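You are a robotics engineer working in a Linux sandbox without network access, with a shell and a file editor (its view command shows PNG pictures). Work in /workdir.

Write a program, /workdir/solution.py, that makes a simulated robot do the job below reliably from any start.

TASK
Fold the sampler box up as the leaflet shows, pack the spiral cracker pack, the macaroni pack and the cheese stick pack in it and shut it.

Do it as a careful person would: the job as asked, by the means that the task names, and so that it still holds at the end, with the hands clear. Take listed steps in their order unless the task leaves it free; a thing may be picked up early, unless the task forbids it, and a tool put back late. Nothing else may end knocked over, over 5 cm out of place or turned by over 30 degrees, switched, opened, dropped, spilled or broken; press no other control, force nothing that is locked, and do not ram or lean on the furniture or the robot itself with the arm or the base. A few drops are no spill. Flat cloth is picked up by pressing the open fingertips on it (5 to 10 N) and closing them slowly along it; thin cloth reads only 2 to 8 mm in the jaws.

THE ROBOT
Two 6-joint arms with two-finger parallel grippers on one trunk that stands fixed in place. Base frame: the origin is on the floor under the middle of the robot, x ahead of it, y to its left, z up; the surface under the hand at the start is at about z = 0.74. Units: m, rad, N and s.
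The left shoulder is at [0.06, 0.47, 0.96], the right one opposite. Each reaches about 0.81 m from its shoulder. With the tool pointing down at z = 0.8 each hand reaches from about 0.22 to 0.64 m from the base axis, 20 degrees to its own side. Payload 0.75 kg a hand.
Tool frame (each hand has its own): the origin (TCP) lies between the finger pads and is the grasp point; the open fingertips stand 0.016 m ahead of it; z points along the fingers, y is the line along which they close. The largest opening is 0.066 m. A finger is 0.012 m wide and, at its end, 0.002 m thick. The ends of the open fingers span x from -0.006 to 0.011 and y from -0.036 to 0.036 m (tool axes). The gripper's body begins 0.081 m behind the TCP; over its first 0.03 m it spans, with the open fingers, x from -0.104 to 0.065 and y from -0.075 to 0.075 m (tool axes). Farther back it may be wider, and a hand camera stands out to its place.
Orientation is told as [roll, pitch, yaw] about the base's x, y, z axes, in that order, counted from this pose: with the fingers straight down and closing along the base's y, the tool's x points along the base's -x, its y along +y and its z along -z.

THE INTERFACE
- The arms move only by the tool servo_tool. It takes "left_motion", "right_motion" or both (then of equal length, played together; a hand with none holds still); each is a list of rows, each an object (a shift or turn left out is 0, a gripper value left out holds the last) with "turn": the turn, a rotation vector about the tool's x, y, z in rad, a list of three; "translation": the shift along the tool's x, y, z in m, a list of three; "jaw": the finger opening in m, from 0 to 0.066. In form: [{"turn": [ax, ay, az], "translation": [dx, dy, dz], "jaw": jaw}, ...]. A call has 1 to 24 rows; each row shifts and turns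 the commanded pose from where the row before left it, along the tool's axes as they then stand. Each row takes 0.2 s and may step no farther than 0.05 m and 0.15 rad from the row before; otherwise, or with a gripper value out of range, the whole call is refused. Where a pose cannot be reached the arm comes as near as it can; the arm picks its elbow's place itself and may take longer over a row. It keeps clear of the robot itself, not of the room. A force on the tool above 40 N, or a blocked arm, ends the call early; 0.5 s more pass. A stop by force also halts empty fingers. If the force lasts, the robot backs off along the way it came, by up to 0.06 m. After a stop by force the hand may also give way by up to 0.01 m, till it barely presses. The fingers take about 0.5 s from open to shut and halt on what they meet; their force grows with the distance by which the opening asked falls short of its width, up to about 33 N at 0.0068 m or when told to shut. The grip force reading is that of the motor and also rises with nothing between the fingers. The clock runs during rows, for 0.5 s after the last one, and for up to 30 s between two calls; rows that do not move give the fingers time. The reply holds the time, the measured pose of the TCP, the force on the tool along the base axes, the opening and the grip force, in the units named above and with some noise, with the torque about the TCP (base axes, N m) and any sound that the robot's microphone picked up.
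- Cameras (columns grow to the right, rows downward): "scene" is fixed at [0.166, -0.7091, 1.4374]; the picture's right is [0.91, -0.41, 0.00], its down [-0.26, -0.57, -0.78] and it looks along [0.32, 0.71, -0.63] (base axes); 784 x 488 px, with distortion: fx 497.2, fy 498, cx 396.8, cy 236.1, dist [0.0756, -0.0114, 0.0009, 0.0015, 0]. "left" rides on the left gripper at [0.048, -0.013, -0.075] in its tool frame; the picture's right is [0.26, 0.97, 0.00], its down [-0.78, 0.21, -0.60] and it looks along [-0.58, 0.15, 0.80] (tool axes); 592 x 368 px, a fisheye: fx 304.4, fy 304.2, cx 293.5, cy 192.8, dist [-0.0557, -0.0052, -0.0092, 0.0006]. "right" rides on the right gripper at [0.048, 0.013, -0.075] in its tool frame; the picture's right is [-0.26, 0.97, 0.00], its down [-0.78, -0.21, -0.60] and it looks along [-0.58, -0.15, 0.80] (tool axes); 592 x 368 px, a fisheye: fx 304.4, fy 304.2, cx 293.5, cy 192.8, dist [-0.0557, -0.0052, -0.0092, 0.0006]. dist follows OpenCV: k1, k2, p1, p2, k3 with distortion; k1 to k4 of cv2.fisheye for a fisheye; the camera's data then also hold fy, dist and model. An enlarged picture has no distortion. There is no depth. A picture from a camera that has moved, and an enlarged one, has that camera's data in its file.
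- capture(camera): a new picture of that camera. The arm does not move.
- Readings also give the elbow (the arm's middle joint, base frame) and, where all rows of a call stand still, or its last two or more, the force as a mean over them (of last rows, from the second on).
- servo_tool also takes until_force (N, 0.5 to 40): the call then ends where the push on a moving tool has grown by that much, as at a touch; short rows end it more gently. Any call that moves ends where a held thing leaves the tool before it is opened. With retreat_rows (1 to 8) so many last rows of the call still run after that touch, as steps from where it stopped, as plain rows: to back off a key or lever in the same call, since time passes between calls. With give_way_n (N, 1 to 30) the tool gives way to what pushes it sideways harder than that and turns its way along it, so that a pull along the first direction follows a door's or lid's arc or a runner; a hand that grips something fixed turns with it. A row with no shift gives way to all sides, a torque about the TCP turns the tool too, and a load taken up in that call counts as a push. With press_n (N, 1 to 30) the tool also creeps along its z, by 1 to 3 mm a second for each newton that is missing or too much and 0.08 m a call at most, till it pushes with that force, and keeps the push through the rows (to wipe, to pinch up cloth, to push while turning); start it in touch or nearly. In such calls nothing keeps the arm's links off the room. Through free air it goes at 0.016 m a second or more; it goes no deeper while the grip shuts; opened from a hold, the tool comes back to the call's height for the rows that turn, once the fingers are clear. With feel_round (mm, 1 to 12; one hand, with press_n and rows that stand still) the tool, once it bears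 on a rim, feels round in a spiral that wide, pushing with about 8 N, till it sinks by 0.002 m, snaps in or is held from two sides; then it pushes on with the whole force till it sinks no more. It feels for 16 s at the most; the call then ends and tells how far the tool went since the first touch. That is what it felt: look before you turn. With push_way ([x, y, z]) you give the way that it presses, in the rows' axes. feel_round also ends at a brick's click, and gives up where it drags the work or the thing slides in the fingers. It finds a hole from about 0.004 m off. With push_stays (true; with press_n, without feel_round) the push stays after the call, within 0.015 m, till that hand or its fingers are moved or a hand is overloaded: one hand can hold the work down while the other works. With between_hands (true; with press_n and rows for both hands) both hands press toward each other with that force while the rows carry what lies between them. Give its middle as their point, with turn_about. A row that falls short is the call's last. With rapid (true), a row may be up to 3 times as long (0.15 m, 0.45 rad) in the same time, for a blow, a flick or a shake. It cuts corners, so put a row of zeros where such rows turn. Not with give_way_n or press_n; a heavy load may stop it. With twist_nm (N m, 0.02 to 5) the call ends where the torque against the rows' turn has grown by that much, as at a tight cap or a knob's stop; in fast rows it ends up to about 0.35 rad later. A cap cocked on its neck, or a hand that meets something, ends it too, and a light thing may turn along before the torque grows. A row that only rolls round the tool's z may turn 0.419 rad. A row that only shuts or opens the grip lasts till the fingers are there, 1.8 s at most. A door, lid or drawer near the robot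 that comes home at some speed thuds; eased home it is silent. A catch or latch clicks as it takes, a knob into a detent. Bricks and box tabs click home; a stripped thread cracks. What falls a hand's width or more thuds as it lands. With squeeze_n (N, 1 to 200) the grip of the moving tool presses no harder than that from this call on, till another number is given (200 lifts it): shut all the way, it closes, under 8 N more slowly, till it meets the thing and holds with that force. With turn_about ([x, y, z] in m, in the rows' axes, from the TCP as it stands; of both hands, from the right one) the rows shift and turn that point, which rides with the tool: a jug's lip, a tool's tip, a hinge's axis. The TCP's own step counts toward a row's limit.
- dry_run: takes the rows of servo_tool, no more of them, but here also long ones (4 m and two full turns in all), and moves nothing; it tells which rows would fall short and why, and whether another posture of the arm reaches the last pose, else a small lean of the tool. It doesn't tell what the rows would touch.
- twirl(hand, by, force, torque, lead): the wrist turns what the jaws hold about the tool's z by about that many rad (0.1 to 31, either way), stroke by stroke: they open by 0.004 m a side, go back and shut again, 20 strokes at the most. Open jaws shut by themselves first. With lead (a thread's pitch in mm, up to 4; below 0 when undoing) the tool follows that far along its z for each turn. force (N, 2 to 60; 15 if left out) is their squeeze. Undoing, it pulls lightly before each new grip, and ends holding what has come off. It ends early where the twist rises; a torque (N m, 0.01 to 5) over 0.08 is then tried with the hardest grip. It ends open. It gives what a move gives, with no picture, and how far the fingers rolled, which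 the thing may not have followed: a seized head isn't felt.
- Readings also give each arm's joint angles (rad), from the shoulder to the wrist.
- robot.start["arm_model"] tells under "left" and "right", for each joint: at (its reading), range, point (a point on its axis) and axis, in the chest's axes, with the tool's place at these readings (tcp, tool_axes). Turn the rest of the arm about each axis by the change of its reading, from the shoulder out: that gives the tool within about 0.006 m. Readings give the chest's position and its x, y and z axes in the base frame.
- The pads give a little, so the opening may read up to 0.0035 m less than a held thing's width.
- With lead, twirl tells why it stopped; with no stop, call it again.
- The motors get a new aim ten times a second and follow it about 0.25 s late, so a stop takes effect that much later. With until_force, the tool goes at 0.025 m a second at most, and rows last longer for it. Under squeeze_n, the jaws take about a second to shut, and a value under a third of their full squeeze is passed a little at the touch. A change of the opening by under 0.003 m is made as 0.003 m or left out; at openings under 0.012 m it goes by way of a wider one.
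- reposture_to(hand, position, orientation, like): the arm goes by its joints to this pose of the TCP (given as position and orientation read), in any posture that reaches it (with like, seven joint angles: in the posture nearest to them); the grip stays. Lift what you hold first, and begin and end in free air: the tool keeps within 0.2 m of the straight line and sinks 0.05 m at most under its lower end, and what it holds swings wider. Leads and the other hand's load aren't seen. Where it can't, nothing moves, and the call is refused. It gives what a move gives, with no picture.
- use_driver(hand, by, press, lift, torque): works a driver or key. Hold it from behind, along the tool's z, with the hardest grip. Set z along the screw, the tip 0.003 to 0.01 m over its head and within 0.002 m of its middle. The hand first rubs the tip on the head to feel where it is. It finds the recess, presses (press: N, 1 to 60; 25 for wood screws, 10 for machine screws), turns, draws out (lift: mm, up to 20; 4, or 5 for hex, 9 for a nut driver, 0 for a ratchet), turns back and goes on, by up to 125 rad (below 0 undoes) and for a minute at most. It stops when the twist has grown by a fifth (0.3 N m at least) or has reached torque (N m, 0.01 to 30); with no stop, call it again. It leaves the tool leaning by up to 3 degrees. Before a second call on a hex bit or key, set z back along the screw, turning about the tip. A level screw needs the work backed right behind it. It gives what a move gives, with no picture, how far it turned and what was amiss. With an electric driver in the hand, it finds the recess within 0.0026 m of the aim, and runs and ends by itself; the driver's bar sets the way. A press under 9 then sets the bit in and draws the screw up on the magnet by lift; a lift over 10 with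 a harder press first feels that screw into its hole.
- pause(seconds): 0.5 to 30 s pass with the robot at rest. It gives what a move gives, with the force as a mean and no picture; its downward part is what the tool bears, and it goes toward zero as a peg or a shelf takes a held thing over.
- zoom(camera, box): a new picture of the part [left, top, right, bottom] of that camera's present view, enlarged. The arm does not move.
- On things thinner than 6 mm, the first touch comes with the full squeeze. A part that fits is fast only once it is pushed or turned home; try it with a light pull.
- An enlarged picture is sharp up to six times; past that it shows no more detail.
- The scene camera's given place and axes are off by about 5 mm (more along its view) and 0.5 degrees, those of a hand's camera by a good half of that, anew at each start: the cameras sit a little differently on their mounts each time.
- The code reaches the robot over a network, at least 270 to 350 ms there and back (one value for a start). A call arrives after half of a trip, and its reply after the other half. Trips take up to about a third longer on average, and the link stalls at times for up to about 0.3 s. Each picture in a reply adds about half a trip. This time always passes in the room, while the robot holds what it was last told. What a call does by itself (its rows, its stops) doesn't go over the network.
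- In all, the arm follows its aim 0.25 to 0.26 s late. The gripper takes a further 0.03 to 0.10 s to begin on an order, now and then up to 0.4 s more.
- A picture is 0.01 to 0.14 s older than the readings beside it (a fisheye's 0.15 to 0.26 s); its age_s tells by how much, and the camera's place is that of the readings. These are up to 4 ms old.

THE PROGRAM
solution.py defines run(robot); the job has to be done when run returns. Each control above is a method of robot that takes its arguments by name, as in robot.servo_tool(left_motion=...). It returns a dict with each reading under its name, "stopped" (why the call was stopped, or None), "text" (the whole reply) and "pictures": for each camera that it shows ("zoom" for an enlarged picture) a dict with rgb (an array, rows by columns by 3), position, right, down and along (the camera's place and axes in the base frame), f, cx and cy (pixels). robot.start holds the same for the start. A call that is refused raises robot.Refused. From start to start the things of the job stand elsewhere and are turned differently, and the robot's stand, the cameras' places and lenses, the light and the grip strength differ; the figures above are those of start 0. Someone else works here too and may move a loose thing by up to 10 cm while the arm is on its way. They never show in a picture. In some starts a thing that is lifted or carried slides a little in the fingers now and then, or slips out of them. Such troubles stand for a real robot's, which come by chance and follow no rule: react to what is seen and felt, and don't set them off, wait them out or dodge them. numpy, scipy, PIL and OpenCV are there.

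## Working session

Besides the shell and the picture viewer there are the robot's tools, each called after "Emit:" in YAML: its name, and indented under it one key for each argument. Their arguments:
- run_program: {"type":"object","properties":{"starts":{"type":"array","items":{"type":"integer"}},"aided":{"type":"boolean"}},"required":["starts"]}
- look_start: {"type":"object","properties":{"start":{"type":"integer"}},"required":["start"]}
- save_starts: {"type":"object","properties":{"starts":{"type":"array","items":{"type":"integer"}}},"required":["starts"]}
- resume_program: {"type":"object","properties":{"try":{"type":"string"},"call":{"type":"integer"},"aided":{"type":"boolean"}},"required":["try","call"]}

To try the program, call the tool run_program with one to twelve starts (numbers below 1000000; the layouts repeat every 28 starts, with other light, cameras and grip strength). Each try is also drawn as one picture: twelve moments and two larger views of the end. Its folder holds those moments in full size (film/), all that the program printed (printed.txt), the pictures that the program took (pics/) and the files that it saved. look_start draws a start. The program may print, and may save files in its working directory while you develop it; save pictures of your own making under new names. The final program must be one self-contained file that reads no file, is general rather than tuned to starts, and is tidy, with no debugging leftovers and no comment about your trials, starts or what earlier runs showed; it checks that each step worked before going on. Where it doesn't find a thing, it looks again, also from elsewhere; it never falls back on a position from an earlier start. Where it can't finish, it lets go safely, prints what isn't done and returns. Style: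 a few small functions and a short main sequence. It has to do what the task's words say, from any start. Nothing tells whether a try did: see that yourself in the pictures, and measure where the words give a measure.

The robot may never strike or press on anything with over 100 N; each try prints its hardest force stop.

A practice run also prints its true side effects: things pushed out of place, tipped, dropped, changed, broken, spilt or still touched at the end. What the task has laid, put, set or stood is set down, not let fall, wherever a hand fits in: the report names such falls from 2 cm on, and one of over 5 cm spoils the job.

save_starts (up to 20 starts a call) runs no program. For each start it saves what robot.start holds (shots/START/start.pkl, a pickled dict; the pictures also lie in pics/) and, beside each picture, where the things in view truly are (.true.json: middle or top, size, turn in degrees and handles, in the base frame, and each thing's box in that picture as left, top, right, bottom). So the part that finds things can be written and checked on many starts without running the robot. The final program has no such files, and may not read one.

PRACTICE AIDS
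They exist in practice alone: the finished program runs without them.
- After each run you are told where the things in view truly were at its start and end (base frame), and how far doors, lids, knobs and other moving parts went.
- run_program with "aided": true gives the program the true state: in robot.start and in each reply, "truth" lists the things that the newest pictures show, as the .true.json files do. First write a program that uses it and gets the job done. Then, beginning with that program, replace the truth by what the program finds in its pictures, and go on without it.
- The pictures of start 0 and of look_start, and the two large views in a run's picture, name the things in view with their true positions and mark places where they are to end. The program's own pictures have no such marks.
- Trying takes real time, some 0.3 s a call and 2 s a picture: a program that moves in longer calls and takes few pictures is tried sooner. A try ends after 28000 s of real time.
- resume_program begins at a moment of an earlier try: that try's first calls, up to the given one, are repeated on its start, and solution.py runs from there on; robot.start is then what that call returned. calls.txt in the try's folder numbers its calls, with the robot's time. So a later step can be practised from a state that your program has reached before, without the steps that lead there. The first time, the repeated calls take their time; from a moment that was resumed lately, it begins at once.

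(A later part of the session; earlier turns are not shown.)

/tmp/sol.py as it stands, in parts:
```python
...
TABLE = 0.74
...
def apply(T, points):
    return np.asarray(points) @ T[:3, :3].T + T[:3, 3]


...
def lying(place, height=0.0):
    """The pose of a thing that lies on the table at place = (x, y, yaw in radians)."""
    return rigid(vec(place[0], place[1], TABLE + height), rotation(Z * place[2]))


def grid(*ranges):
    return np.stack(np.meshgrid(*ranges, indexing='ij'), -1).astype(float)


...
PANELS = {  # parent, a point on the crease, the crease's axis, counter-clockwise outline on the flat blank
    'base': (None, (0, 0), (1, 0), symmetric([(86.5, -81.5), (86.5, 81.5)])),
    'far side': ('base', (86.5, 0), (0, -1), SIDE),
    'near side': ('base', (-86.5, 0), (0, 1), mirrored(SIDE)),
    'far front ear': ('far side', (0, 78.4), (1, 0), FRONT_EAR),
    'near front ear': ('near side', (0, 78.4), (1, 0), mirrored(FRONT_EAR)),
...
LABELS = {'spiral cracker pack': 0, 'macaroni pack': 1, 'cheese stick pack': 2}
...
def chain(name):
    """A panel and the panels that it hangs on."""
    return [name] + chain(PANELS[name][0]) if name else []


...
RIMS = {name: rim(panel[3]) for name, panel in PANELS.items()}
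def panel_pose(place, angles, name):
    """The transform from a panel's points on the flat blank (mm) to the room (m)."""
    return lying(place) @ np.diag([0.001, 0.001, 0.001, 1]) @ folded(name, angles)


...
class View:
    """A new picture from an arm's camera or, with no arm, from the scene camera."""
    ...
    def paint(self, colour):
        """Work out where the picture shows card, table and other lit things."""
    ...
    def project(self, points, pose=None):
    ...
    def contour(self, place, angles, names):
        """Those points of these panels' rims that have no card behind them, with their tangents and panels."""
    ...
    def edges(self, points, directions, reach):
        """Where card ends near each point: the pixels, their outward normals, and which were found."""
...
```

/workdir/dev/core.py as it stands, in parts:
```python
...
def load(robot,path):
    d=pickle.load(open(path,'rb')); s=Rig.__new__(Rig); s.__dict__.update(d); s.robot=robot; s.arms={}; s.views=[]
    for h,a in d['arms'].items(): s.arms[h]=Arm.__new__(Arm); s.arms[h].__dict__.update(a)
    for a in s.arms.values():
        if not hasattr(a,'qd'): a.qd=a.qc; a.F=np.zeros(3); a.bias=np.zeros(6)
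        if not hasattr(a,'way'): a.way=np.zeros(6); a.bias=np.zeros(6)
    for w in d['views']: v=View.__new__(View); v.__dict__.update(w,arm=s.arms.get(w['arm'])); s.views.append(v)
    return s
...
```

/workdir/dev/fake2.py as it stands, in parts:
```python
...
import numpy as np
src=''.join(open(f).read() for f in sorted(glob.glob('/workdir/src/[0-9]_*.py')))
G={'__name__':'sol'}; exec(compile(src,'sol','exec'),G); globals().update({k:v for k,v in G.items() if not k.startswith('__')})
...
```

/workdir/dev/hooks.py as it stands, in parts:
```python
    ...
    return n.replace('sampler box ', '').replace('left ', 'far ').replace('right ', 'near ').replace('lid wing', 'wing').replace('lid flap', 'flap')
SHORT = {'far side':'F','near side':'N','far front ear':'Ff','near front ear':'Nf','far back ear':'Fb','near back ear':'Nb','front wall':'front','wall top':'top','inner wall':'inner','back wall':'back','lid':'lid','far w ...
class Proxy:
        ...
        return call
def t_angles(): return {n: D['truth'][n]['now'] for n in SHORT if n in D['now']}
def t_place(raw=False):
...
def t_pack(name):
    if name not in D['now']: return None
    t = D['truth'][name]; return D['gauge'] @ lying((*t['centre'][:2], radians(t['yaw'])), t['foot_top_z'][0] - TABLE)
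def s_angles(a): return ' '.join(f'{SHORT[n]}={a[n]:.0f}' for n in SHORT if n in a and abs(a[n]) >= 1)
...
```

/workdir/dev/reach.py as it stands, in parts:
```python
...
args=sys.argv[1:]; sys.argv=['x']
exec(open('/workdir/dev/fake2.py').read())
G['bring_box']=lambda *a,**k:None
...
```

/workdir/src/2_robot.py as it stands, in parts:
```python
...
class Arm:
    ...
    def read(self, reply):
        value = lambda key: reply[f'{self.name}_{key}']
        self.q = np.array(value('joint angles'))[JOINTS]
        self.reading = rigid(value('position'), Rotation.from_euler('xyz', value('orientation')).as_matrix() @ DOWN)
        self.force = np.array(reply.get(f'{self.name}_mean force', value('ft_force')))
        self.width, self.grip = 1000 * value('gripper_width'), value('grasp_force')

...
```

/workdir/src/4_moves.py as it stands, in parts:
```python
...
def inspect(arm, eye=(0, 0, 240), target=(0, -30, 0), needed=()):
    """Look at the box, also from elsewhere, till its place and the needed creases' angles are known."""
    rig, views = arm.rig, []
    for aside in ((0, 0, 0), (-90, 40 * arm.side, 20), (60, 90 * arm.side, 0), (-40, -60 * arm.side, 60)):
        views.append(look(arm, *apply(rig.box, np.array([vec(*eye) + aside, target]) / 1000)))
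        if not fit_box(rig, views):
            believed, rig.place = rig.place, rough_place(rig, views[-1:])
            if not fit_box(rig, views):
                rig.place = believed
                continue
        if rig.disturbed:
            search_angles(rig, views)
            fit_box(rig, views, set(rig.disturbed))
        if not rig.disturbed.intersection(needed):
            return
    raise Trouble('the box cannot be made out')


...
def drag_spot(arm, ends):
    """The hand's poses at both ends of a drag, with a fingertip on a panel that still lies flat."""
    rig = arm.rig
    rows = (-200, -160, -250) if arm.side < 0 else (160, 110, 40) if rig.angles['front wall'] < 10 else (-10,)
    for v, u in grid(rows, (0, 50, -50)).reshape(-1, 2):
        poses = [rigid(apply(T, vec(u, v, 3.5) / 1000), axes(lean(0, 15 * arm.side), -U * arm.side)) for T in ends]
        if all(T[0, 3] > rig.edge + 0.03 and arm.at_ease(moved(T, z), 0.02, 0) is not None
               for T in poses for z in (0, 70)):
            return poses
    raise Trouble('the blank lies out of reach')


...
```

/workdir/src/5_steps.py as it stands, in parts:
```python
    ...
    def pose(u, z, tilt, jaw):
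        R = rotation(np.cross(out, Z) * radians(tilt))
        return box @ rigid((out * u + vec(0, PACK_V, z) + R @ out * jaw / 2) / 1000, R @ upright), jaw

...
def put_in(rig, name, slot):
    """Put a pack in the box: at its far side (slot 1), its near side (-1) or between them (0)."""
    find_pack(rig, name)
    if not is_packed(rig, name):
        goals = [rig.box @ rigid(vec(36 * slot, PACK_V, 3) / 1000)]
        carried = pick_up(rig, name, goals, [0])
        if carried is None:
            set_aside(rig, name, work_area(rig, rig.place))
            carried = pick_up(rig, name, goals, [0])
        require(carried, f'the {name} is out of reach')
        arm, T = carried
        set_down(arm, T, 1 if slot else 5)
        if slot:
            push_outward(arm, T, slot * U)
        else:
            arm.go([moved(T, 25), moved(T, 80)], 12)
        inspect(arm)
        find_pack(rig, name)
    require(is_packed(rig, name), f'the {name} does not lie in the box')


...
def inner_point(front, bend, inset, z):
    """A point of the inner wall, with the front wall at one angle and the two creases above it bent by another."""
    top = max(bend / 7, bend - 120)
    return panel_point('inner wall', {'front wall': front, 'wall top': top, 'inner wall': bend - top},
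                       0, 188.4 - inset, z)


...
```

View /workdir/runs/061_start0/film.png

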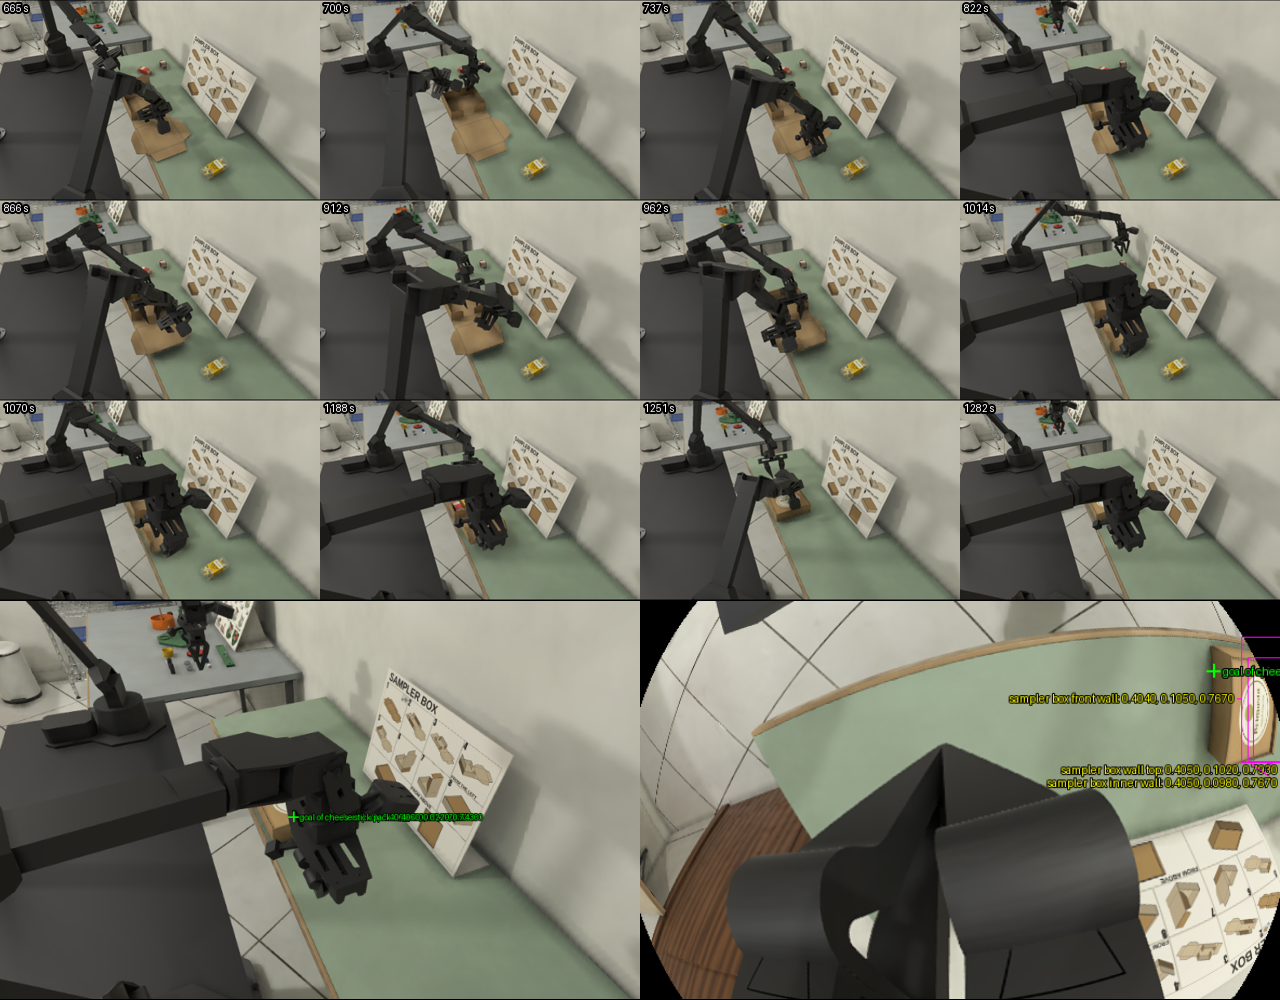

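```bash
cd /workdir && awk '$1>=515 || /in box/' runs/061_start0/moves.txt | grep -v "^  fit" | sed -E 's/ (F|N|Ff|Nf|Fb|Nb|front|top|inner)=[0-9]+//g' | cut -c1-200 | tail -52
```

```text
  in box macaro [-52. -14.   3.] 4 tilt 0 UNSEEN
  in box cheese [ -1. -10.   3.] -180 tilt 0 UNSEEN
516 travel:375<press l[1 75 127] e[1 -2 2] F[5 -3 -2] w45.1 g0 | flap=57 (409,36,-0.4) 
517 press:901<steady_box l[3 75 65] e[3 -2 3] F[0 -1 2] w45.1 g0 | Fw=93 (409,36,-0.3) 
518 settle:385<press l[0 76 61] e[0 -1 -1] F[-1 0 2] w45.1 g0 | Nw=93 (409,36,-0.3) 
519 bear:890<press l[-1 76 55] e[-1 -1 0] F[2 1 14] w45.1 g0 | Nw=93 (409,36,-0.3) 
520 travel:375<raise_lid r[-79 -200 92] e[2 4 6] F[1 -0 2] w35.2 g0 | Nw=93 flap=57 (409,36,-0.4) 
521 raise_lid:1385<traced r[-78 -200 42] e[4 4 6] F[1 1 2] w35.2 g0 | Nw=93 flap=57 (409,36,-0.4) 
522 close_on:917<raise_lid r[-81 -201 40] e[1 3 4] F[-1 0 2] w2.2 g17 | Nw=90 flap=57 (409,36,-0.4) 
523 raise_lid:1388<traced r[-82 -92 129] e[-0 -1 1] F[-5 -9 -3] w2.2 g17 | back=67 lid=-1 Nw=91 flap=57 (409,35,-0.2) 
525 raise_lid:1390<traced r[-82 -132 154] e[-0 1 5] F[-2 -2 -4] w24.2 g0 | back=15 lid=-1 Nw=88 (409,36,-0.2) 
526 raise_lid:1391<traced r[-83 -132 198] e[-1 0 5] F[1 -0 -2] w24.2 g0 | back=15 lid=-1 Nw=88 (409,36,-0.2) 
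527 travel:375<look r[-94 -176 222] e[0 1 9] F[4 3 -0] w24.2 g0 | back=15 Nw=88 flap=57 (409,36,-0.3) 
  TROUBLE 528 the back wall stands at 15 degrees check:798<raise_lid:1392 | back=15 Nw=88 flap=57
529 travel:375<park r[-103 -456 265] e[-2 2 5] F[-1 1 -2] w24.2 g0 | back=15 lid=-1 flap=57 (409,36,-0.3) 
530 withdraw:1436<<module> l[-1 75 58] e[2 -2 2] F[-1 1 -2] w45.1 g0 | back=15 lid=-1 flap=57 (409,36,-0.3) 
531 withdraw:1437<<module> l[-5 100 88] e[-1 0 -1] F[3 -2 -3] w45.1 g0 | back=15 lid=-1 flap=57 (409,36,-0.3) 
532 travel:375<park l[-121 384 259] e[-2 3 -1] F[4 -2 2] w45.1 g0 | lid=-1 Fw=93 Nw=88 flap=57 (409,36,-0.3) 
533 travel:375<look l[-7 -24 138] e[1 1 -2] F[-6 5 1] w45.1 g0 | back=15 lid=-1 Nw=88 (409,36,-0.2) 
535 travel:375<press l[-1 78 122] e[-1 1 -3] F[5 -4 -3] w45.1 g0 | back=15 lid=-1 flap=57 (409,36,-0.3) 
536 press:901<steady_box l[1 78 61] e[1 1 -1] F[0 -0 3] w45.1 g0 | back=15 lid=-1 flap=57 (409,36,-0.3) 
537 bear:890<press l[1 77 56] e[1 0 1] F[-0 1 16] w45.1 g0 | back=15 lid=-1 flap=57 (409,36,-0.3) 
538 travel:375<raise_lid r[-80 -190 114] e[2 5 6] F[-3 -3 -0] w36.3 g0 | back=15 lid=-1 Nw=88 flap=57 (409,36,-0.3) 
539 raise_lid:1385<traced r[-79 -189 65] e[2 6 7] F[1 0 2] w36.3 g0 | back=15 lid=-1 Nw=88 flap=57 (409,36,-0.3) 
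540 close_on:917<raise_lid r[-82 -191 63] e[-0 4 4] F[-0 -1 2] w2.6 g5 | back=15 lid=-1 Nw=91 flap=57 (409,36,-0.2) 
541 raise_lid:1388<traced r[-81 -92 130] e[1 -1 1] F[-6 -9 -2] w2.6 g6 | back=68 Nw=91 flap=57 (410,35,-0.2) 
543 raise_lid:1390<traced r[-80 -133 154] e[2 1 5] F[-1 -2 -2] w24.0 g0 | back=17 lid=-1 Nw=89 (410,35,0.1) 
544 raise_lid:1391<traced r[-79 -131 198] e[1 2 4] F[-0 -1 -3] w24.0 g0 | back=17 lid=-1 Nw=89 (410,35,0.1) 
545 travel:375<look r[-93 -176 220] e[1 1 8] F[4 2 0] w24.0 g0 | back=17 Nw=89 flap=57 (410,35,0.0) 
547 travel:375<shut_lid r[-0 -357 205] e[-0 1 4] F[-5 1 0] w0.0 g0 | back=17 lid=-1 flap=57 (410,35,0.0) 
548 shut_lid:1411<traced r[3 -243 47] e[3 5 6] F[-3 -1 2] w0.0 g0 | back=25 Fw=93 Nw=89 flap=58 (410,35,0.0) 
549 shut_lid:1412<traced r[4 7 141] e[4 -0 9] F[-6 -6 1] w0.0 g0 | back=91 lid=45 Fw=93 Nw=90 flap=58 (410,35,-0.2) 
550 shut_lid:1414<traced l[0 107 63] e[0 -1 -1] F[0 1 -2] w45.1 g0 | back=91 lid=46 Fw=93 Nw=90 flap=58 (410,35,-0.2) 
551 shut_lid:1415<traced r[4 34 102] e[4 3 8] F[-5 -6 2] w0.0 g0 | back=91 lid=68 Fw=93 Nw=90 flap=58 (410,35,-0.2) 
552 settle:385<shut_lid r[-2 32 96] e[-2 1 2] F[1 1 3] w0.0 g0 | back=91 lid=70 Fw=93 Nw=90 flap=57 (410,35,-0.2) 
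553 settle:385<shut_lid r[-3 30 92] e[-3 -0 -1] F[-5 -5 1] w0.0 g0 | back=91 lid=72 Fw=93 Nw=90 flap=57 (410,35,0.2) 
554 settle:385<shut_lid r[1 31 94] e[1 -0 -0] F[-7 -6 3] w0.0 g0 | back=91 lid=71 Fw=93 Nw=90 flap=57 (410,35,-0.2) 
555 shut_lid:1420<traced l[3 67 66] e[3 1 1] F[-4 6 1] w45.1 g0 r[5 20 108] e[5 -3 -3] F[6 5 -1] w0.0 g0 | back=85 lid=70 Fw=93 Nw=90 flap=103 (411,32,-0.0) 
556 shut_lid:1420<traced l[-0 67 59] e[-0 -1 -1] F[5 -3 -2] w45.1 g0 r[5 30 89] e[5 -2 -0] F[-5 -6 2] w0.0 g0 | back=86 lid=79 Fw=93 Nw=90 flap=92 (412,22,0.6) 
557 shut_lid:1420<traced l[-4 70 60] e[-4 -4 -0] F[5 -4 -2] w45.1 g0 r[4 35 73] e[4 -1 -1] F[-5 -5 2] w0.0 g0 | back=87 lid=86 Fw=93 Nw=90 flap=92 (412,21,0.6) 
558 shut_lid:1422<traced l[-2 116 97] e[-2 1 -3] F[5 -2 -2] w45.1 g0 | back=87 lid=86 Fw=93 Nw=90 flap=92 (412,21,0.6) 
559 shut_lid:1423<traced r[6 37 55] e[6 -1 0] F[-5 -6 2] w0.0 g0 | back=88 lid=93 Fw=93 Nw=90 flap=86 (412,21,0.6) 
560 settle:385<shut_lid r[-0 37 52] e[-0 -1 -3] F[6 6 -2] w0.0 g0 | back=88 lid=94 Fw=93 Nw=90 flap=85 (412,21,0.6) 
561 settle:385<shut_lid r[-2 38 51] e[-2 -0 -4] F[6 5 -3] w0.0 g0 | back=88 lid=95 Fw=93 Nw=90 flap=85 (412,21,0.7) 
562 settle:385<shut_lid r[-2 38 54] e[-2 -0 -1] F[-1 -1 -2] w0.0 g0 | back=88 lid=95 Fw=93 Nw=90 flap=85 (411,21,0.4) 
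564 lift:878<park r[-2 38 95] e[-1 -1 -0] F[0 0 -3] w0.0 g0 | back=88 lid=95 Fw=93 Nw=90 flap=85 (411,21,0.4) 
565 travel:375<park r[-116 -452 263] e[-5 1 3] F[4 0 2] w0.0 g0 | back=88 lid=95 Fw=93 Nw=90 flap=85 (411,21,0.4) 
567 travel:375<look l[-25 103 101] e[1 2 1] F[5 -4 -2] w45.1 g0 | lid=95 Fw=93 Nw=90 flap=85 (411,21,0.1) 
569 withdraw:1436<<module> l[-26 116 101] e[-0 -0 -0] F[3 -4 -2] w65.1 g0 | lid=95 Fw=93 Nw=90 flap=85 (411,21,0.1) 
570 withdraw:1437<<module> l[-43 127 134] e[1 2 -1] F[2 -3 -2] w65.1 g0 | lid=95 Fw=93 Nw=90 flap=85 (411,21,0.1) 
571 travel:375<park l[-114 401 257] e[-4 2 -3] F[2 -1 0] w65.1 g0 | flap=85 (411,21,0.1) 
END @571 t=1282 real=520 flap=85 (411,21,0.1)
```

```bash
cd /workdir && ls runs/061_start0/pics | head -8; ls runs/061_start0/pics | wc -l; ls runs/056_start0/pics | head; python3 - <<'E'
import pickle
for r in ('056_start0','056_start7','061_start0'):
    V=pickle.load(open(f'runs/{r}/views.pkl','rb')); print(r,len(V))
V=pickle.load(open('runs/061_start0/views.pkl','rb'))
for i,v in enumerate(V): print(i,v['n'],v['step'][:18],v['who'],v['arm'],end=' | ')
E
cat dev/m.py; du -sh runs; df -h . | tail -1
```

```text
332_left.json
332_left.png
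334_left.json
334_left.png
359_left.json
359_left.png
366_right.json
366_right.png
76
000_left.json
000_left.png
000_right.json
000_right.png
000_scene.json
000_scene.png
001_scene.json
001_scene.png
002_left.json
002_left.png
056_start0 61
056_start7 60
061_start0 37
0 287 roll the inner wal locate:789<roll_front_over<traced left | 1 311 roll the inner wal look:766<inspect<check left | 2 318 fold the back wall locate:789<stand_up<fold_back_and_flap right | 3 325 fold the back wall locate:789<break_in<stand_up right | 4 331 fold the back wall locate:789<break_in<stand_up right | 5 341 fold the back wall look:766<inspect<check right | 6 347 fold the far wing  locate:789<drag<bring_box right | 7 353 fold the far wing  look:766<inspect<drag left | 8 357 fold the far wing  locate:789<drag<bring_box right | 9 363 fold the far wing  look:766<inspect<drag left | 10 371 fold the far wing  locate:789<stand_up<fold_wing right | 11 377 fold the far wing  locate:789<break_in<stand_up right | 12 385 fold the far wing  locate:789<break_in<stand_up right | 13 394 fold the far wing  locate:789<break_in<stand_up right | 14 401 fold the far wing  look:766<inspect<check right | 15 407 fold the near wing locate:789<drag<bring_box right | 16 413 fold the near wing look:766<inspect<drag left | 17 420 fold the near wing locate:789<stand_up<fold_wing right | 18 428 fold the near wing locate:789<break_in<stand_up right | 19 435 fold the near wing locate:789<break_in<stand_up right | 20 442 fold the near wing look:766<inspect<check right | 21 447 put the spiral cra look:766<find_pack<put_in left | 22 450 put the spiral cra pick_up:1089<put_in<traced left | 23 467 put the spiral cra look:766<inspect<put_in left | 24 469 put the spiral cra look:766<find_pack<put_in left | 25 471 put the macaroni p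 look:766<find_pack<put_in left | 26 473 put the macaroni p pick_up:1089<put_in<traced left | 27 488 put the macaroni p look:766<inspect<put_in left | 28 490 put the macaroni p look:766<find_pack<put_in left | 29 494 put the cheese sti look:766<find_pack<put_in right | 30 496 put the cheese sti pick_up:1089<put_in<traced right | 31 512 put the cheese sti look:766<inspect<put_in right | 32 515 put the cheese sti look:766<find_pack<put_in left | 33 528 raise the lid look:766<inspect<check right | 34 534 raise the lid look:766<inspect<<module> left | 35 546 raise the lid look:766<inspect<check right | 36 568 shut the lid look:766<inspect<check left | #!/usr/bin/env python3
# montage of the last run's pics: m.py [-r run] [-c cols] [-w width] idx...
import sys,glob,os
from PIL import Image, ImageDraw
a=sys.argv[1:]; run=sorted(glob.glob('/workdir/runs/*'),key=os.path.getmtime)[-1]; cols=2; w=784
while a and a[0] in('-r','-c','-w'):
    k=a.pop(0); v=a.pop(0)
    if k=='-r': run=glob.glob(f'/workdir/runs/{int(v):03d}_*')[0] if v.isdigit() else v
    if k=='-c': cols=int(v)
    if k=='-w': w=int(v)
fs=sorted(glob.glob(run+'/pics/*.png'))
fs=[f for f in fs if not os.path.basename(f).startswith('000')]
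if a:
    sel=[]
    for x in a:
        if ':' in x:
            i,j=x.split(':'); sel+=fs[int(i or 0):int(j) if j else None]
        else: sel.append(fs[int(x)])
    fs=sel
h=int(w*488/784); rows=(len(fs)+cols-1)//cols
W=Image.new('RGB',(w*cols,h*rows))
for i,f in enumerate(fs):
    im=Image.open(f); k=min(w/im.size[0],h/im.size[1]); im=im.resize((int(im.size[0]*k),int(im.size[1]*k)),Image.LANCZOS)
    ImageDraw.Draw(im).text((4,4),os.path.basename(f),fill=(255,0,0)); W.paste(im,(i%cols*w,i//cols*h))
W.save('/workdir/pics/m.png'); print(run,len(fs))
3.2G	runs
/dev/vda        252G  4.6G   77G   6% /
```

```bash
cd /workdir && cat > dev/v.py <<'E'
"""offline views: load(run) -> list of View objects with .rec"""
import glob, pickle, os, numpy as np, cv2
src = ''.join(open(f).read() for f in sorted(glob.glob('/workdir/src/[0-9]_*.py')))
exec(compile(src, 'src', 'exec'), globals())
np.set_printoptions(precision=2, suppress=True, linewidth=200)
SHORT = {'far side':'F','near side':'N','far front ear':'Ff','near front ear':'Nf','far back ear':'Fb','near back ear':'Nb','front wall':'front','wall top':'top','inner wall':'inner','back wall':'back','lid':'lid','far wing':'Fw','near wing':'Nw','flap':'flap'}
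class Stub: pass
def records(run):
    d = glob.glob(f'/workdir/runs/{run}*')[0]; R = pickle.load(open(d + '/views.pkl', 'rb'))
    fs = sorted((f for f in glob.glob(d + '/pics/*.png')), key=lambda f: int(os.path.basename(f).split('_')[0]))
    first = int(os.path.basename(fs[0]).split('_')[0]); fs = [f for f in fs if int(os.path.basename(f).split('_')[0]) != first or not os.path.basename(f).startswith('000')]
    fs = fs[len(fs) - len(R):]
    for i, (r, f) in enumerate(zip(R, fs)):
        assert (r['arm'] or 'scene') in f, (run, i, f)
        r['file'], r['run'], r['i'] = f, os.path.basename(d), i
    known = {}
    for r in R:
        now = {n: r['truth'][n]['now'] for n in SHORT if n in r['truth']}
        r['t_now'] = now; r['t_angles'] = {**r['angles'], **now}
    return R
def make(r):
    v = View.__new__(View); v.rec = r; v.lens = dict(r['lens']); v.rgb = cv2.imread(r['file'])[..., ::-1].copy(); v.pose = r['pose']; v.arm = r['arm']
    v.paint(r['colour']); return v
def rig_for(r):
    g = Stub(); g.place = r['place'].copy(); g.angles = dict(r['angles']); g.disturbed = set(r['disturbed']); g.packs = dict(r['packs']); g.edge, g.ends, g.leaflet = r['room']; return g
def t_pack(r, name):
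    t = r['truth'].get(name)
    return None if t is None or r['gauge'] is None else r['gauge'] @ lying((*t['centre'][:2], radians(t['yaw'])), t['foot_top_z'][0] - TABLE)
def draw(v, place=None, angles=None, colour=(0, 0, 255), im=None, k=1):
    im = cv2.resize(v.rgb, None, fx=k, fy=k, interpolation=cv2.INTER_CUBIC) if im is None else im
    if place is not None:
        for name in PANELS:
            p = (v.project(apply(panel_pose(place, angles, name), RIMS[name][0] + 1.5 * Z)) + 0.5) * k - 0.5
            cv2.polylines(im, [np.round(p * 16).astype(np.int32)], True, colour, 1, cv2.LINE_AA, 4)
    return im
def sheet(ims, cols=3, labels=None, path='/workdir/pics/m.png', w=None):
    h0, w0 = ims[0].shape[:2]; w = w or w0; h = h0 * w // w0; out = np.zeros((h * -(-len(ims) // cols), w * cols, 3), np.uint8)
    for i, im in enumerate(ims):
        im = cv2.resize(im, (w, h), interpolation=cv2.INTER_AREA)
        if labels: cv2.putText(im, str(labels[i]), (4, 14), 0, 0.45, (255, 255, 0), 1, cv2.LINE_AA)
        out[i // cols * h:(i // cols + 1) * h, i % cols * w:(i % cols + 1) * w] = im
    cv2.imwrite(path, out[..., ::-1])
E
python3 - <<'E'
import sys; sys.path.insert(0,'dev')
from v import *
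R=records('061'); idx=[1,3,5,7,10,11,14,20,22,23,28,31,33,34,36]
sheet([make(R[i]).rgb for i in idx],3,[f"{i} {R[i]['who'][:30]}" for i in idx],w=500)
E
```

```text
(no output)
```

View /workdir/pics/m.png

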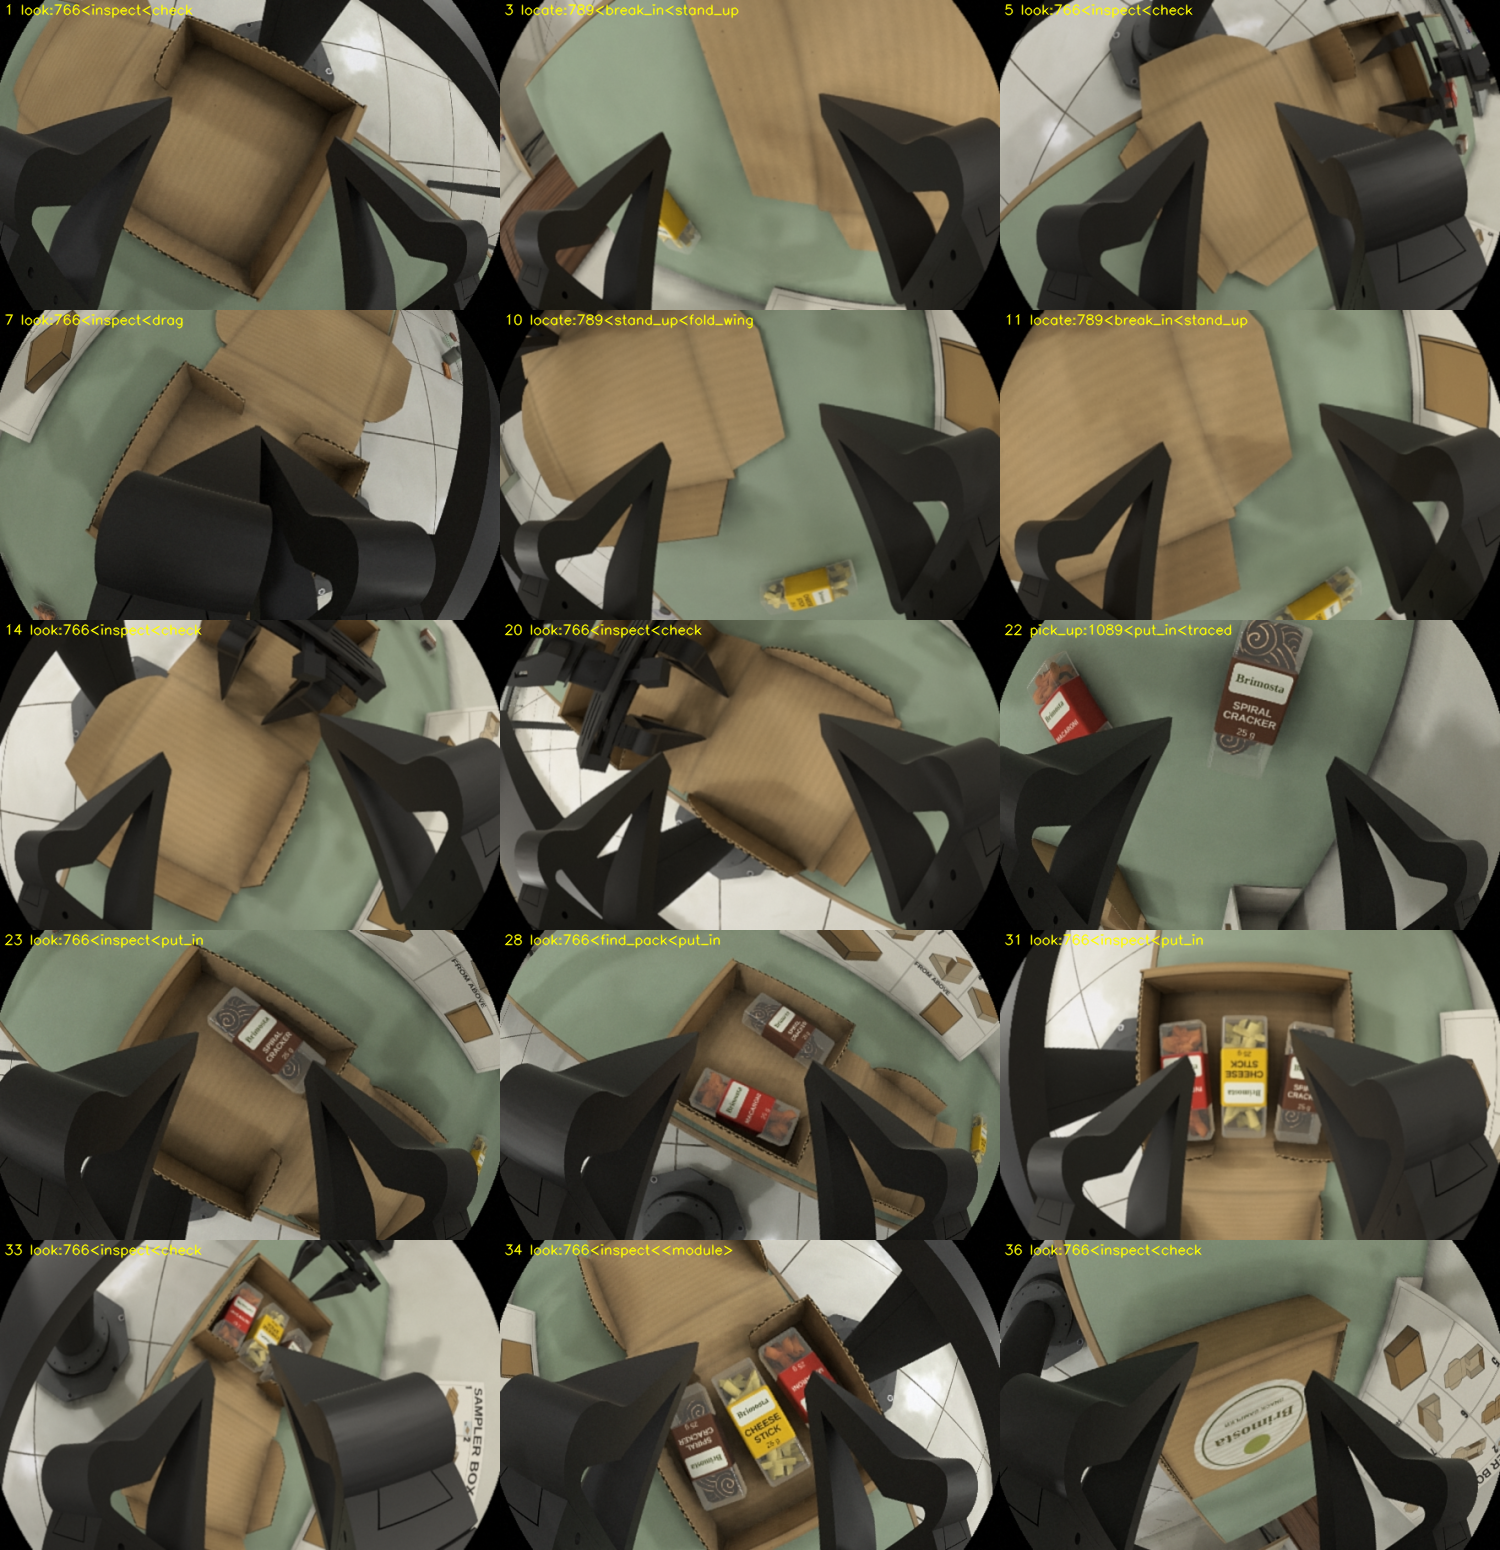

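```bash
cd /workdir && cat > dev/t13.py <<'E'
import sys; sys.path.insert(0,'/workdir/dev')
from v import *
def probe(r, view):
    place, angles = r['t_place'], r['t_angles']
    pts, dirs, own = view.contour(place, angles, list(PANELS))
    if not len(pts): return 'none'
    px, out, found = view.edges(pts, dirs, 5)
    d = ((px - view.project(pts)) * out).sum(1)
    size = norm(pts - view.pose[:3, 3], axis=1) / view.lens['f'] * 1000
    s = ' '.join(f"{SHORT.get(n,n)}:{(found&(own==n)).sum()}/{(own==n).sum()}({np.median((d*size)[found&(own==n)]):+.1f})" for n in PANELS if (found&(own==n)).sum()>3)
    return s
for run in sys.argv[1:]:
    for r in records(run):
        if r['t_place'] is None or r['gauge'] is None or 'pick_up' in r['who'] or 'find_pack' in r['who']: continue
        print(r['i'], r['who'].replace('look:766<inspect<','')[:14], r['arm'][0], probe(r, make(r)))
E
python3 dev/t13.py 061 | cut -c1-200
```

```text
0 locate:789<rol l F:34/37(+3.1) Ff:4/5(+1.0) top:16/16(+2.0) inner:25/30(-0.9) Fw:27/27(+0.7) flap:4/16(-1.2)
1 check l F:24/31(+1.5) N:14/31(+2.0) front:25/34(+2.3) top:27/35(+0.4) back:6/12(+0.1) Fw:6/33(-1.0) flap:34/34(-0.8)
2 locate:789<sta r Fw:16/34(+1.2) flap:34/34(+1.1)
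3 locate:789<bre r Fw:13/32(+1.6) flap:32/32(+1.9)
4 locate:789<bre r Fw:14/33(+1.3) flap:33/33(+1.1)
5 check r base:6/6(+0.6) F:7/41(+0.6) N:34/41(+1.1) Nf:4/8(+3.4) Nb:9/9(-0.7) front:6/39(+2.0) top:7/35(+0.6) back:10/20(-0.4) Fw:24/34(+1.2) Nw:18/34(-0.7) flap:21/41(+0.6)
6 locate:789<dra r back:6/9(+0.3) Fw:30/30(+0.1) Nw:15/34(+0.1)
7 drag l F:31/31(+0.6) back:14/14(+0.0) Fw:5/5(-1.2) Nw:33/33(+1.0)
8 locate:789<dra r back:5/8(-0.8) Fw:30/30(+0.5) Nw:16/34(-0.4)
9 drag l F:31/31(+1.0) back:14/14(-0.2) Fw:5/5(-0.5) Nw:33/33(-0.2) flap:6/6(+3.7)
10 locate:789<sta r Fw:25/25(+0.5) Nw:26/34(-1.3) flap:23/42(+1.2)
11 locate:789<bre r Fw:24/24(+0.7) flap:15/19(+0.7)
12 locate:789<bre r Fw:24/24(+0.8) flap:15/19(+1.3)
13 locate:789<bre r Fw:25/25(+0.9) flap:13/15(+0.9)
14 check r F:25/40(+4.1) Fb:7/9(+2.3) back:16/20(-1.9) Fw:32/33(+2.9) Nw:27/34(-1.3) flap:22/42(+2.2)
15 locate:789<dra r back:6/9(+0.3) Fw:12/27(+2.2) Nw:15/34(+1.0) flap:7/42(+2.8)
16 drag l F:20/31(+0.3) back:13/14(-1.4) lid:5/5(-0.0) Fw:8/8(+0.8) Nw:30/33(+0.8) flap:8/8(+1.3)
17 locate:789<sta r Fw:7/11(+1.3) Nw:19/25(+0.9) flap:11/42(+2.1)
18 locate:789<bre r Nw:23/25(+0.3) flap:13/29(+0.9)
19 locate:789<bre r Nw:23/25(+0.2) flap:14/30(+0.7)
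20 check r N:17/41(+1.8) Nb:5/9(+0.1) front:12/25(+1.0) top:12/26(-0.8) back:13/20(+0.0) lid:4/4(+0.2) Fw:33/33(+2.1) Nw:15/33(+2.4) flap:15/42(+0.2)
23 put_in l F:31/31(+1.1) N:5/31(+2.0) front:21/34(+1.3) top:22/35(-0.5) back:12/13(-0.6) lid:5/6(+0.5) Fw:28/29(+1.7)
27 put_in l F:31/32(+1.4) front:21/34(+1.5) top:22/35(-0.4) back:13/14(-0.6) lid:6/7(+1.5) Fw:29/29(+1.5)
31 put_in r F:11/31(+1.7) N:12/31(+3.1) front:33/34(+3.0) top:34/35(+1.1) back:6/13(-0.3) Fw:7/7(+1.7)
33 check r base:31/32(-0.6) F:16/41(+3.4) N:40/41(-2.4) Nf:9/9(+2.1) front:43/44(+3.9) top:34/35(+1.8) back:20/20(+0.6) Fw:33/33(+1.9) flap:9/18(+1.4)
34 <module> l F:14/26(+2.7) N:6/32(+2.4) front:8/23(+1.9) top:7/22(+0.1) Fw:32/32(+2.0)
35 check r base:31/32(+0.0) F:16/41(+2.9) N:40/41(-1.2) Nf:9/9(+1.5) front:43/44(+2.7) top:33/34(+0.7) back:20/20(+0.3) Fw:33/33(+1.1) flap:9/17(+1.9)
36 check l base:33/36(+1.2) F:12/31(+2.3) N:4/39(+4.5) Ff:8/9(+3.7) front:43/54(-0.7) back:34/37(+2.8) lid:32/45(+0.9)
```

```bash
cd /workdir && python3 - <<'E'
import sys; sys.path.insert(0,'dev')
from v import *
R=records('061'); ims=[]
for i,(x,y) in ((31,(150,20)),(31,(330,20)),(23,(170,0)),(23,(330,90)),(20,(290,10)),(11,(210,90))):
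    v=make(R[i]); k=4; im=cv2.resize(v.rgb,None,fx=k,fy=k,interpolation=cv2.INTER_CUBIC)
    for name in PANELS:
        for face,c in ((0,(255,0,0)),(3,(0,0,255))):
            p=(v.project(apply(panel_pose(R[i]['t_place'],R[i]['t_angles'],name),RIMS[name][0]+face*Z))+0.5)*k-0.5
            for q in p: cv2.circle(im,tuple(np.round(q).astype(int)),1,c,-1)
    ims.append(im[y*k:(y+110)*k,x*k:(x+130)*k])
sheet(ims,3)
E
```

```text
(no output)
```

View /workdir/pics/m.png

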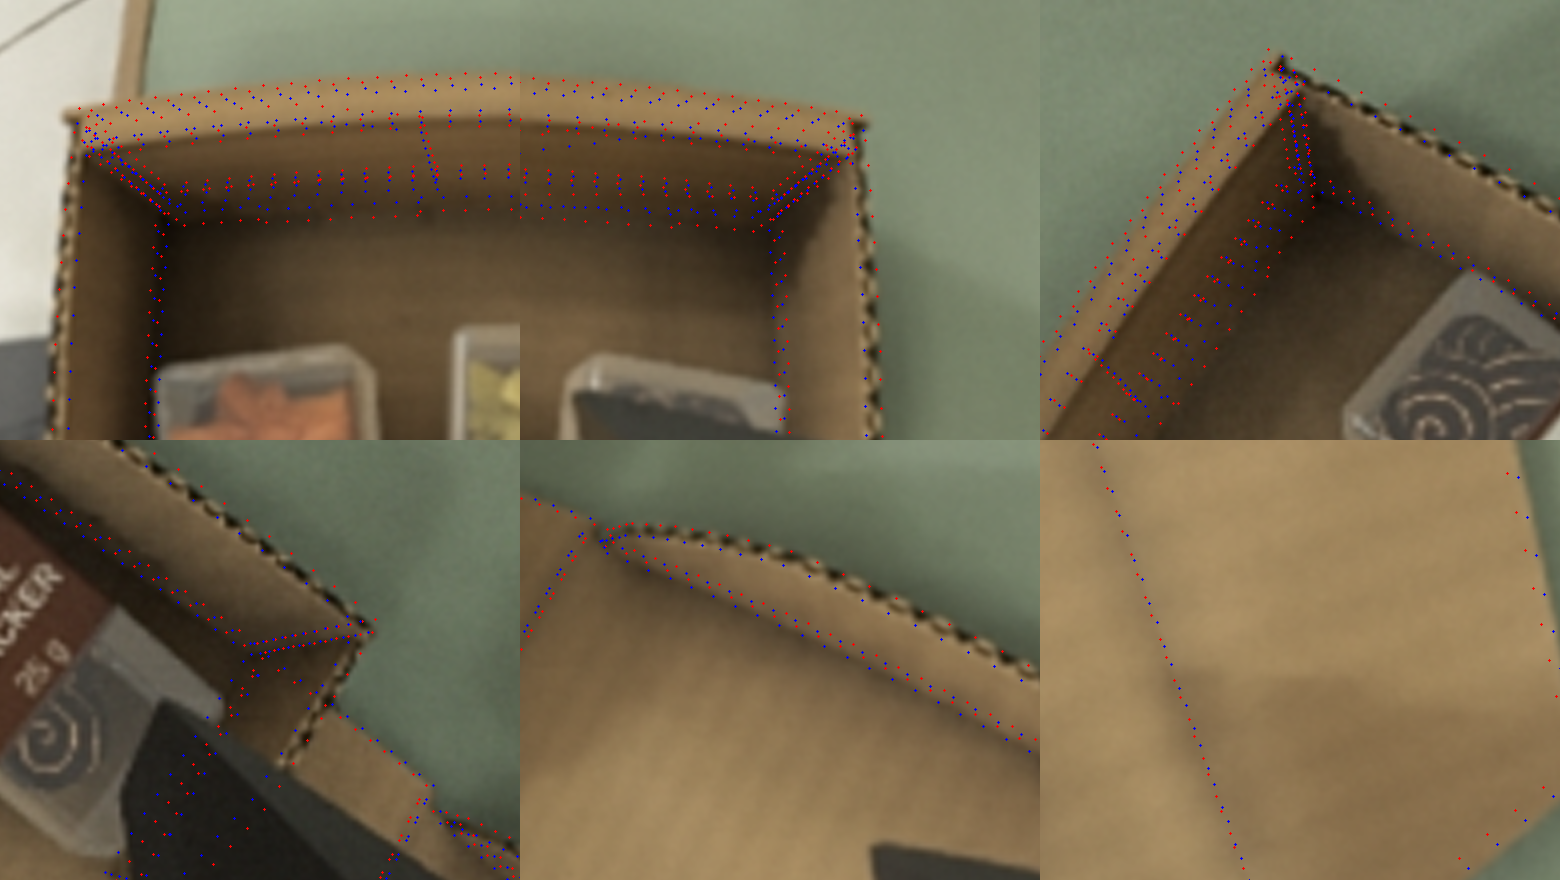

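```bash
cd /workdir && cat > dev/t14.py <<'E'
import sys; sys.path.insert(0,'/workdir/dev')
from v import *
rows=[]
for run in ('056_start0','056_start7','061'):
    for r in records(run):
        if r['t_place'] is None or r['gauge'] is None or r['arm'] is None: continue
        view=make(r); place, angles = r['t_place'], r['t_angles']
        pts, dirs, own = view.contour(place, angles, [n for n in PANELS if all(c in r['t_now'] or c=='base' or c not in r['disturbed'] for c in chain(n))])
        if len(pts)<10: continue
        px, out, found = view.edges(pts, dirs, 6)
        n=np.cross(dirs[:,3:],dirs[:,:3]); n*=np.sign(((view.pose[:3,3]-pts)*n).sum(1))[:,None]
        s=((view.project(pts-0.003*n)-view.project(pts))*out).sum(1)
        d=((px-view.project(pts))*out).sum(1); size=norm(pts-view.pose[:3,3],axis=1)/view.lens['f']*1000
        rows+=list(np.c_[s*size,d*size,pts[:,2]>TABLE+0.015,size][found])
A=np.array(rows)
for hi in (0,1):
    for a,b in ((-3,-2),(-2,-1),(-1,0),(0,1),(1,2),(2,3.5)):
        m=(A[:,2]==hi)&(A[:,0]>=a)&(A[:,0]<b)
        if m.sum()>20: print('high' if hi else 'flat',a,b,m.sum(),np.percentile(A[m,1],[10,25,50,75,90]))
E
python3 dev/t14.py
```

```text
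flat -3 -2 1682 [-1.45 -0.84  0.07  0.57  1.15]
flat -2 -1 2748 [-0.98 -0.45  0.11  0.68  1.32]
flat -1 0 1225 [-1.16 -0.33  0.37  1.23  1.77]
flat 0 1 632 [-0.99 -0.55  0.36  1.13  1.97]
flat 1 2 256 [-0.75  0.24  0.91  1.75  3.94]
flat 2 3.5 78 [-4.92  0.14  0.58  1.73  3.58]
high -3 -2 396 [-1.24 -0.86  0.01  0.7   1.7 ]
high -2 -1 433 [-0.7  -0.34  0.15  0.9   1.41]
high -1 0 189 [-1.07 -0.63  0.41  1.43  1.86]
high 0 1 210 [0.12 0.56 0.95 1.35 2.11]
high 1 2 280 [0.99 1.53 2.17 2.8  3.93]
high 2 3.5 1901 [0.77 1.39 2.   2.76 3.29]
```

```bash
cd /workdir && cat > dev/t15.py <<'E'
import sys; sys.path.insert(0,'/workdir/dev')
from v import *
ims=[];labels=[]
for run in ('056_start0','056_start7','061'):
    for r in records(run):
        if not('pick_up' in r['who'] or 'find_pack' in r['who']): continue
        v=make(r)
        for name in LABELS:
            T=t_pack(r,name)
            if T is None or norm(T[:3,3]-v.pose[:3,3])>0.33: continue
            P=apply(T,grid(np.arange(-70,70,.5),np.arange(-40,40,.5),[28])[:,:,0][...,[1,0,2]]/1000)
            px=v.project(P).astype(np.float32); im=cv2.remap(v.rgb,px,None,cv2.INTER_CUBIC)
            cv2.rectangle(im,(42,35),(118,245),(0,255,255),1); ims.append(im); labels.append(f"{run[-1]}:{r['i']}")
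print(len(ims)); sheet(ims[:36],9,labels)
E
python3 dev/t15.py
```

```text
24
```

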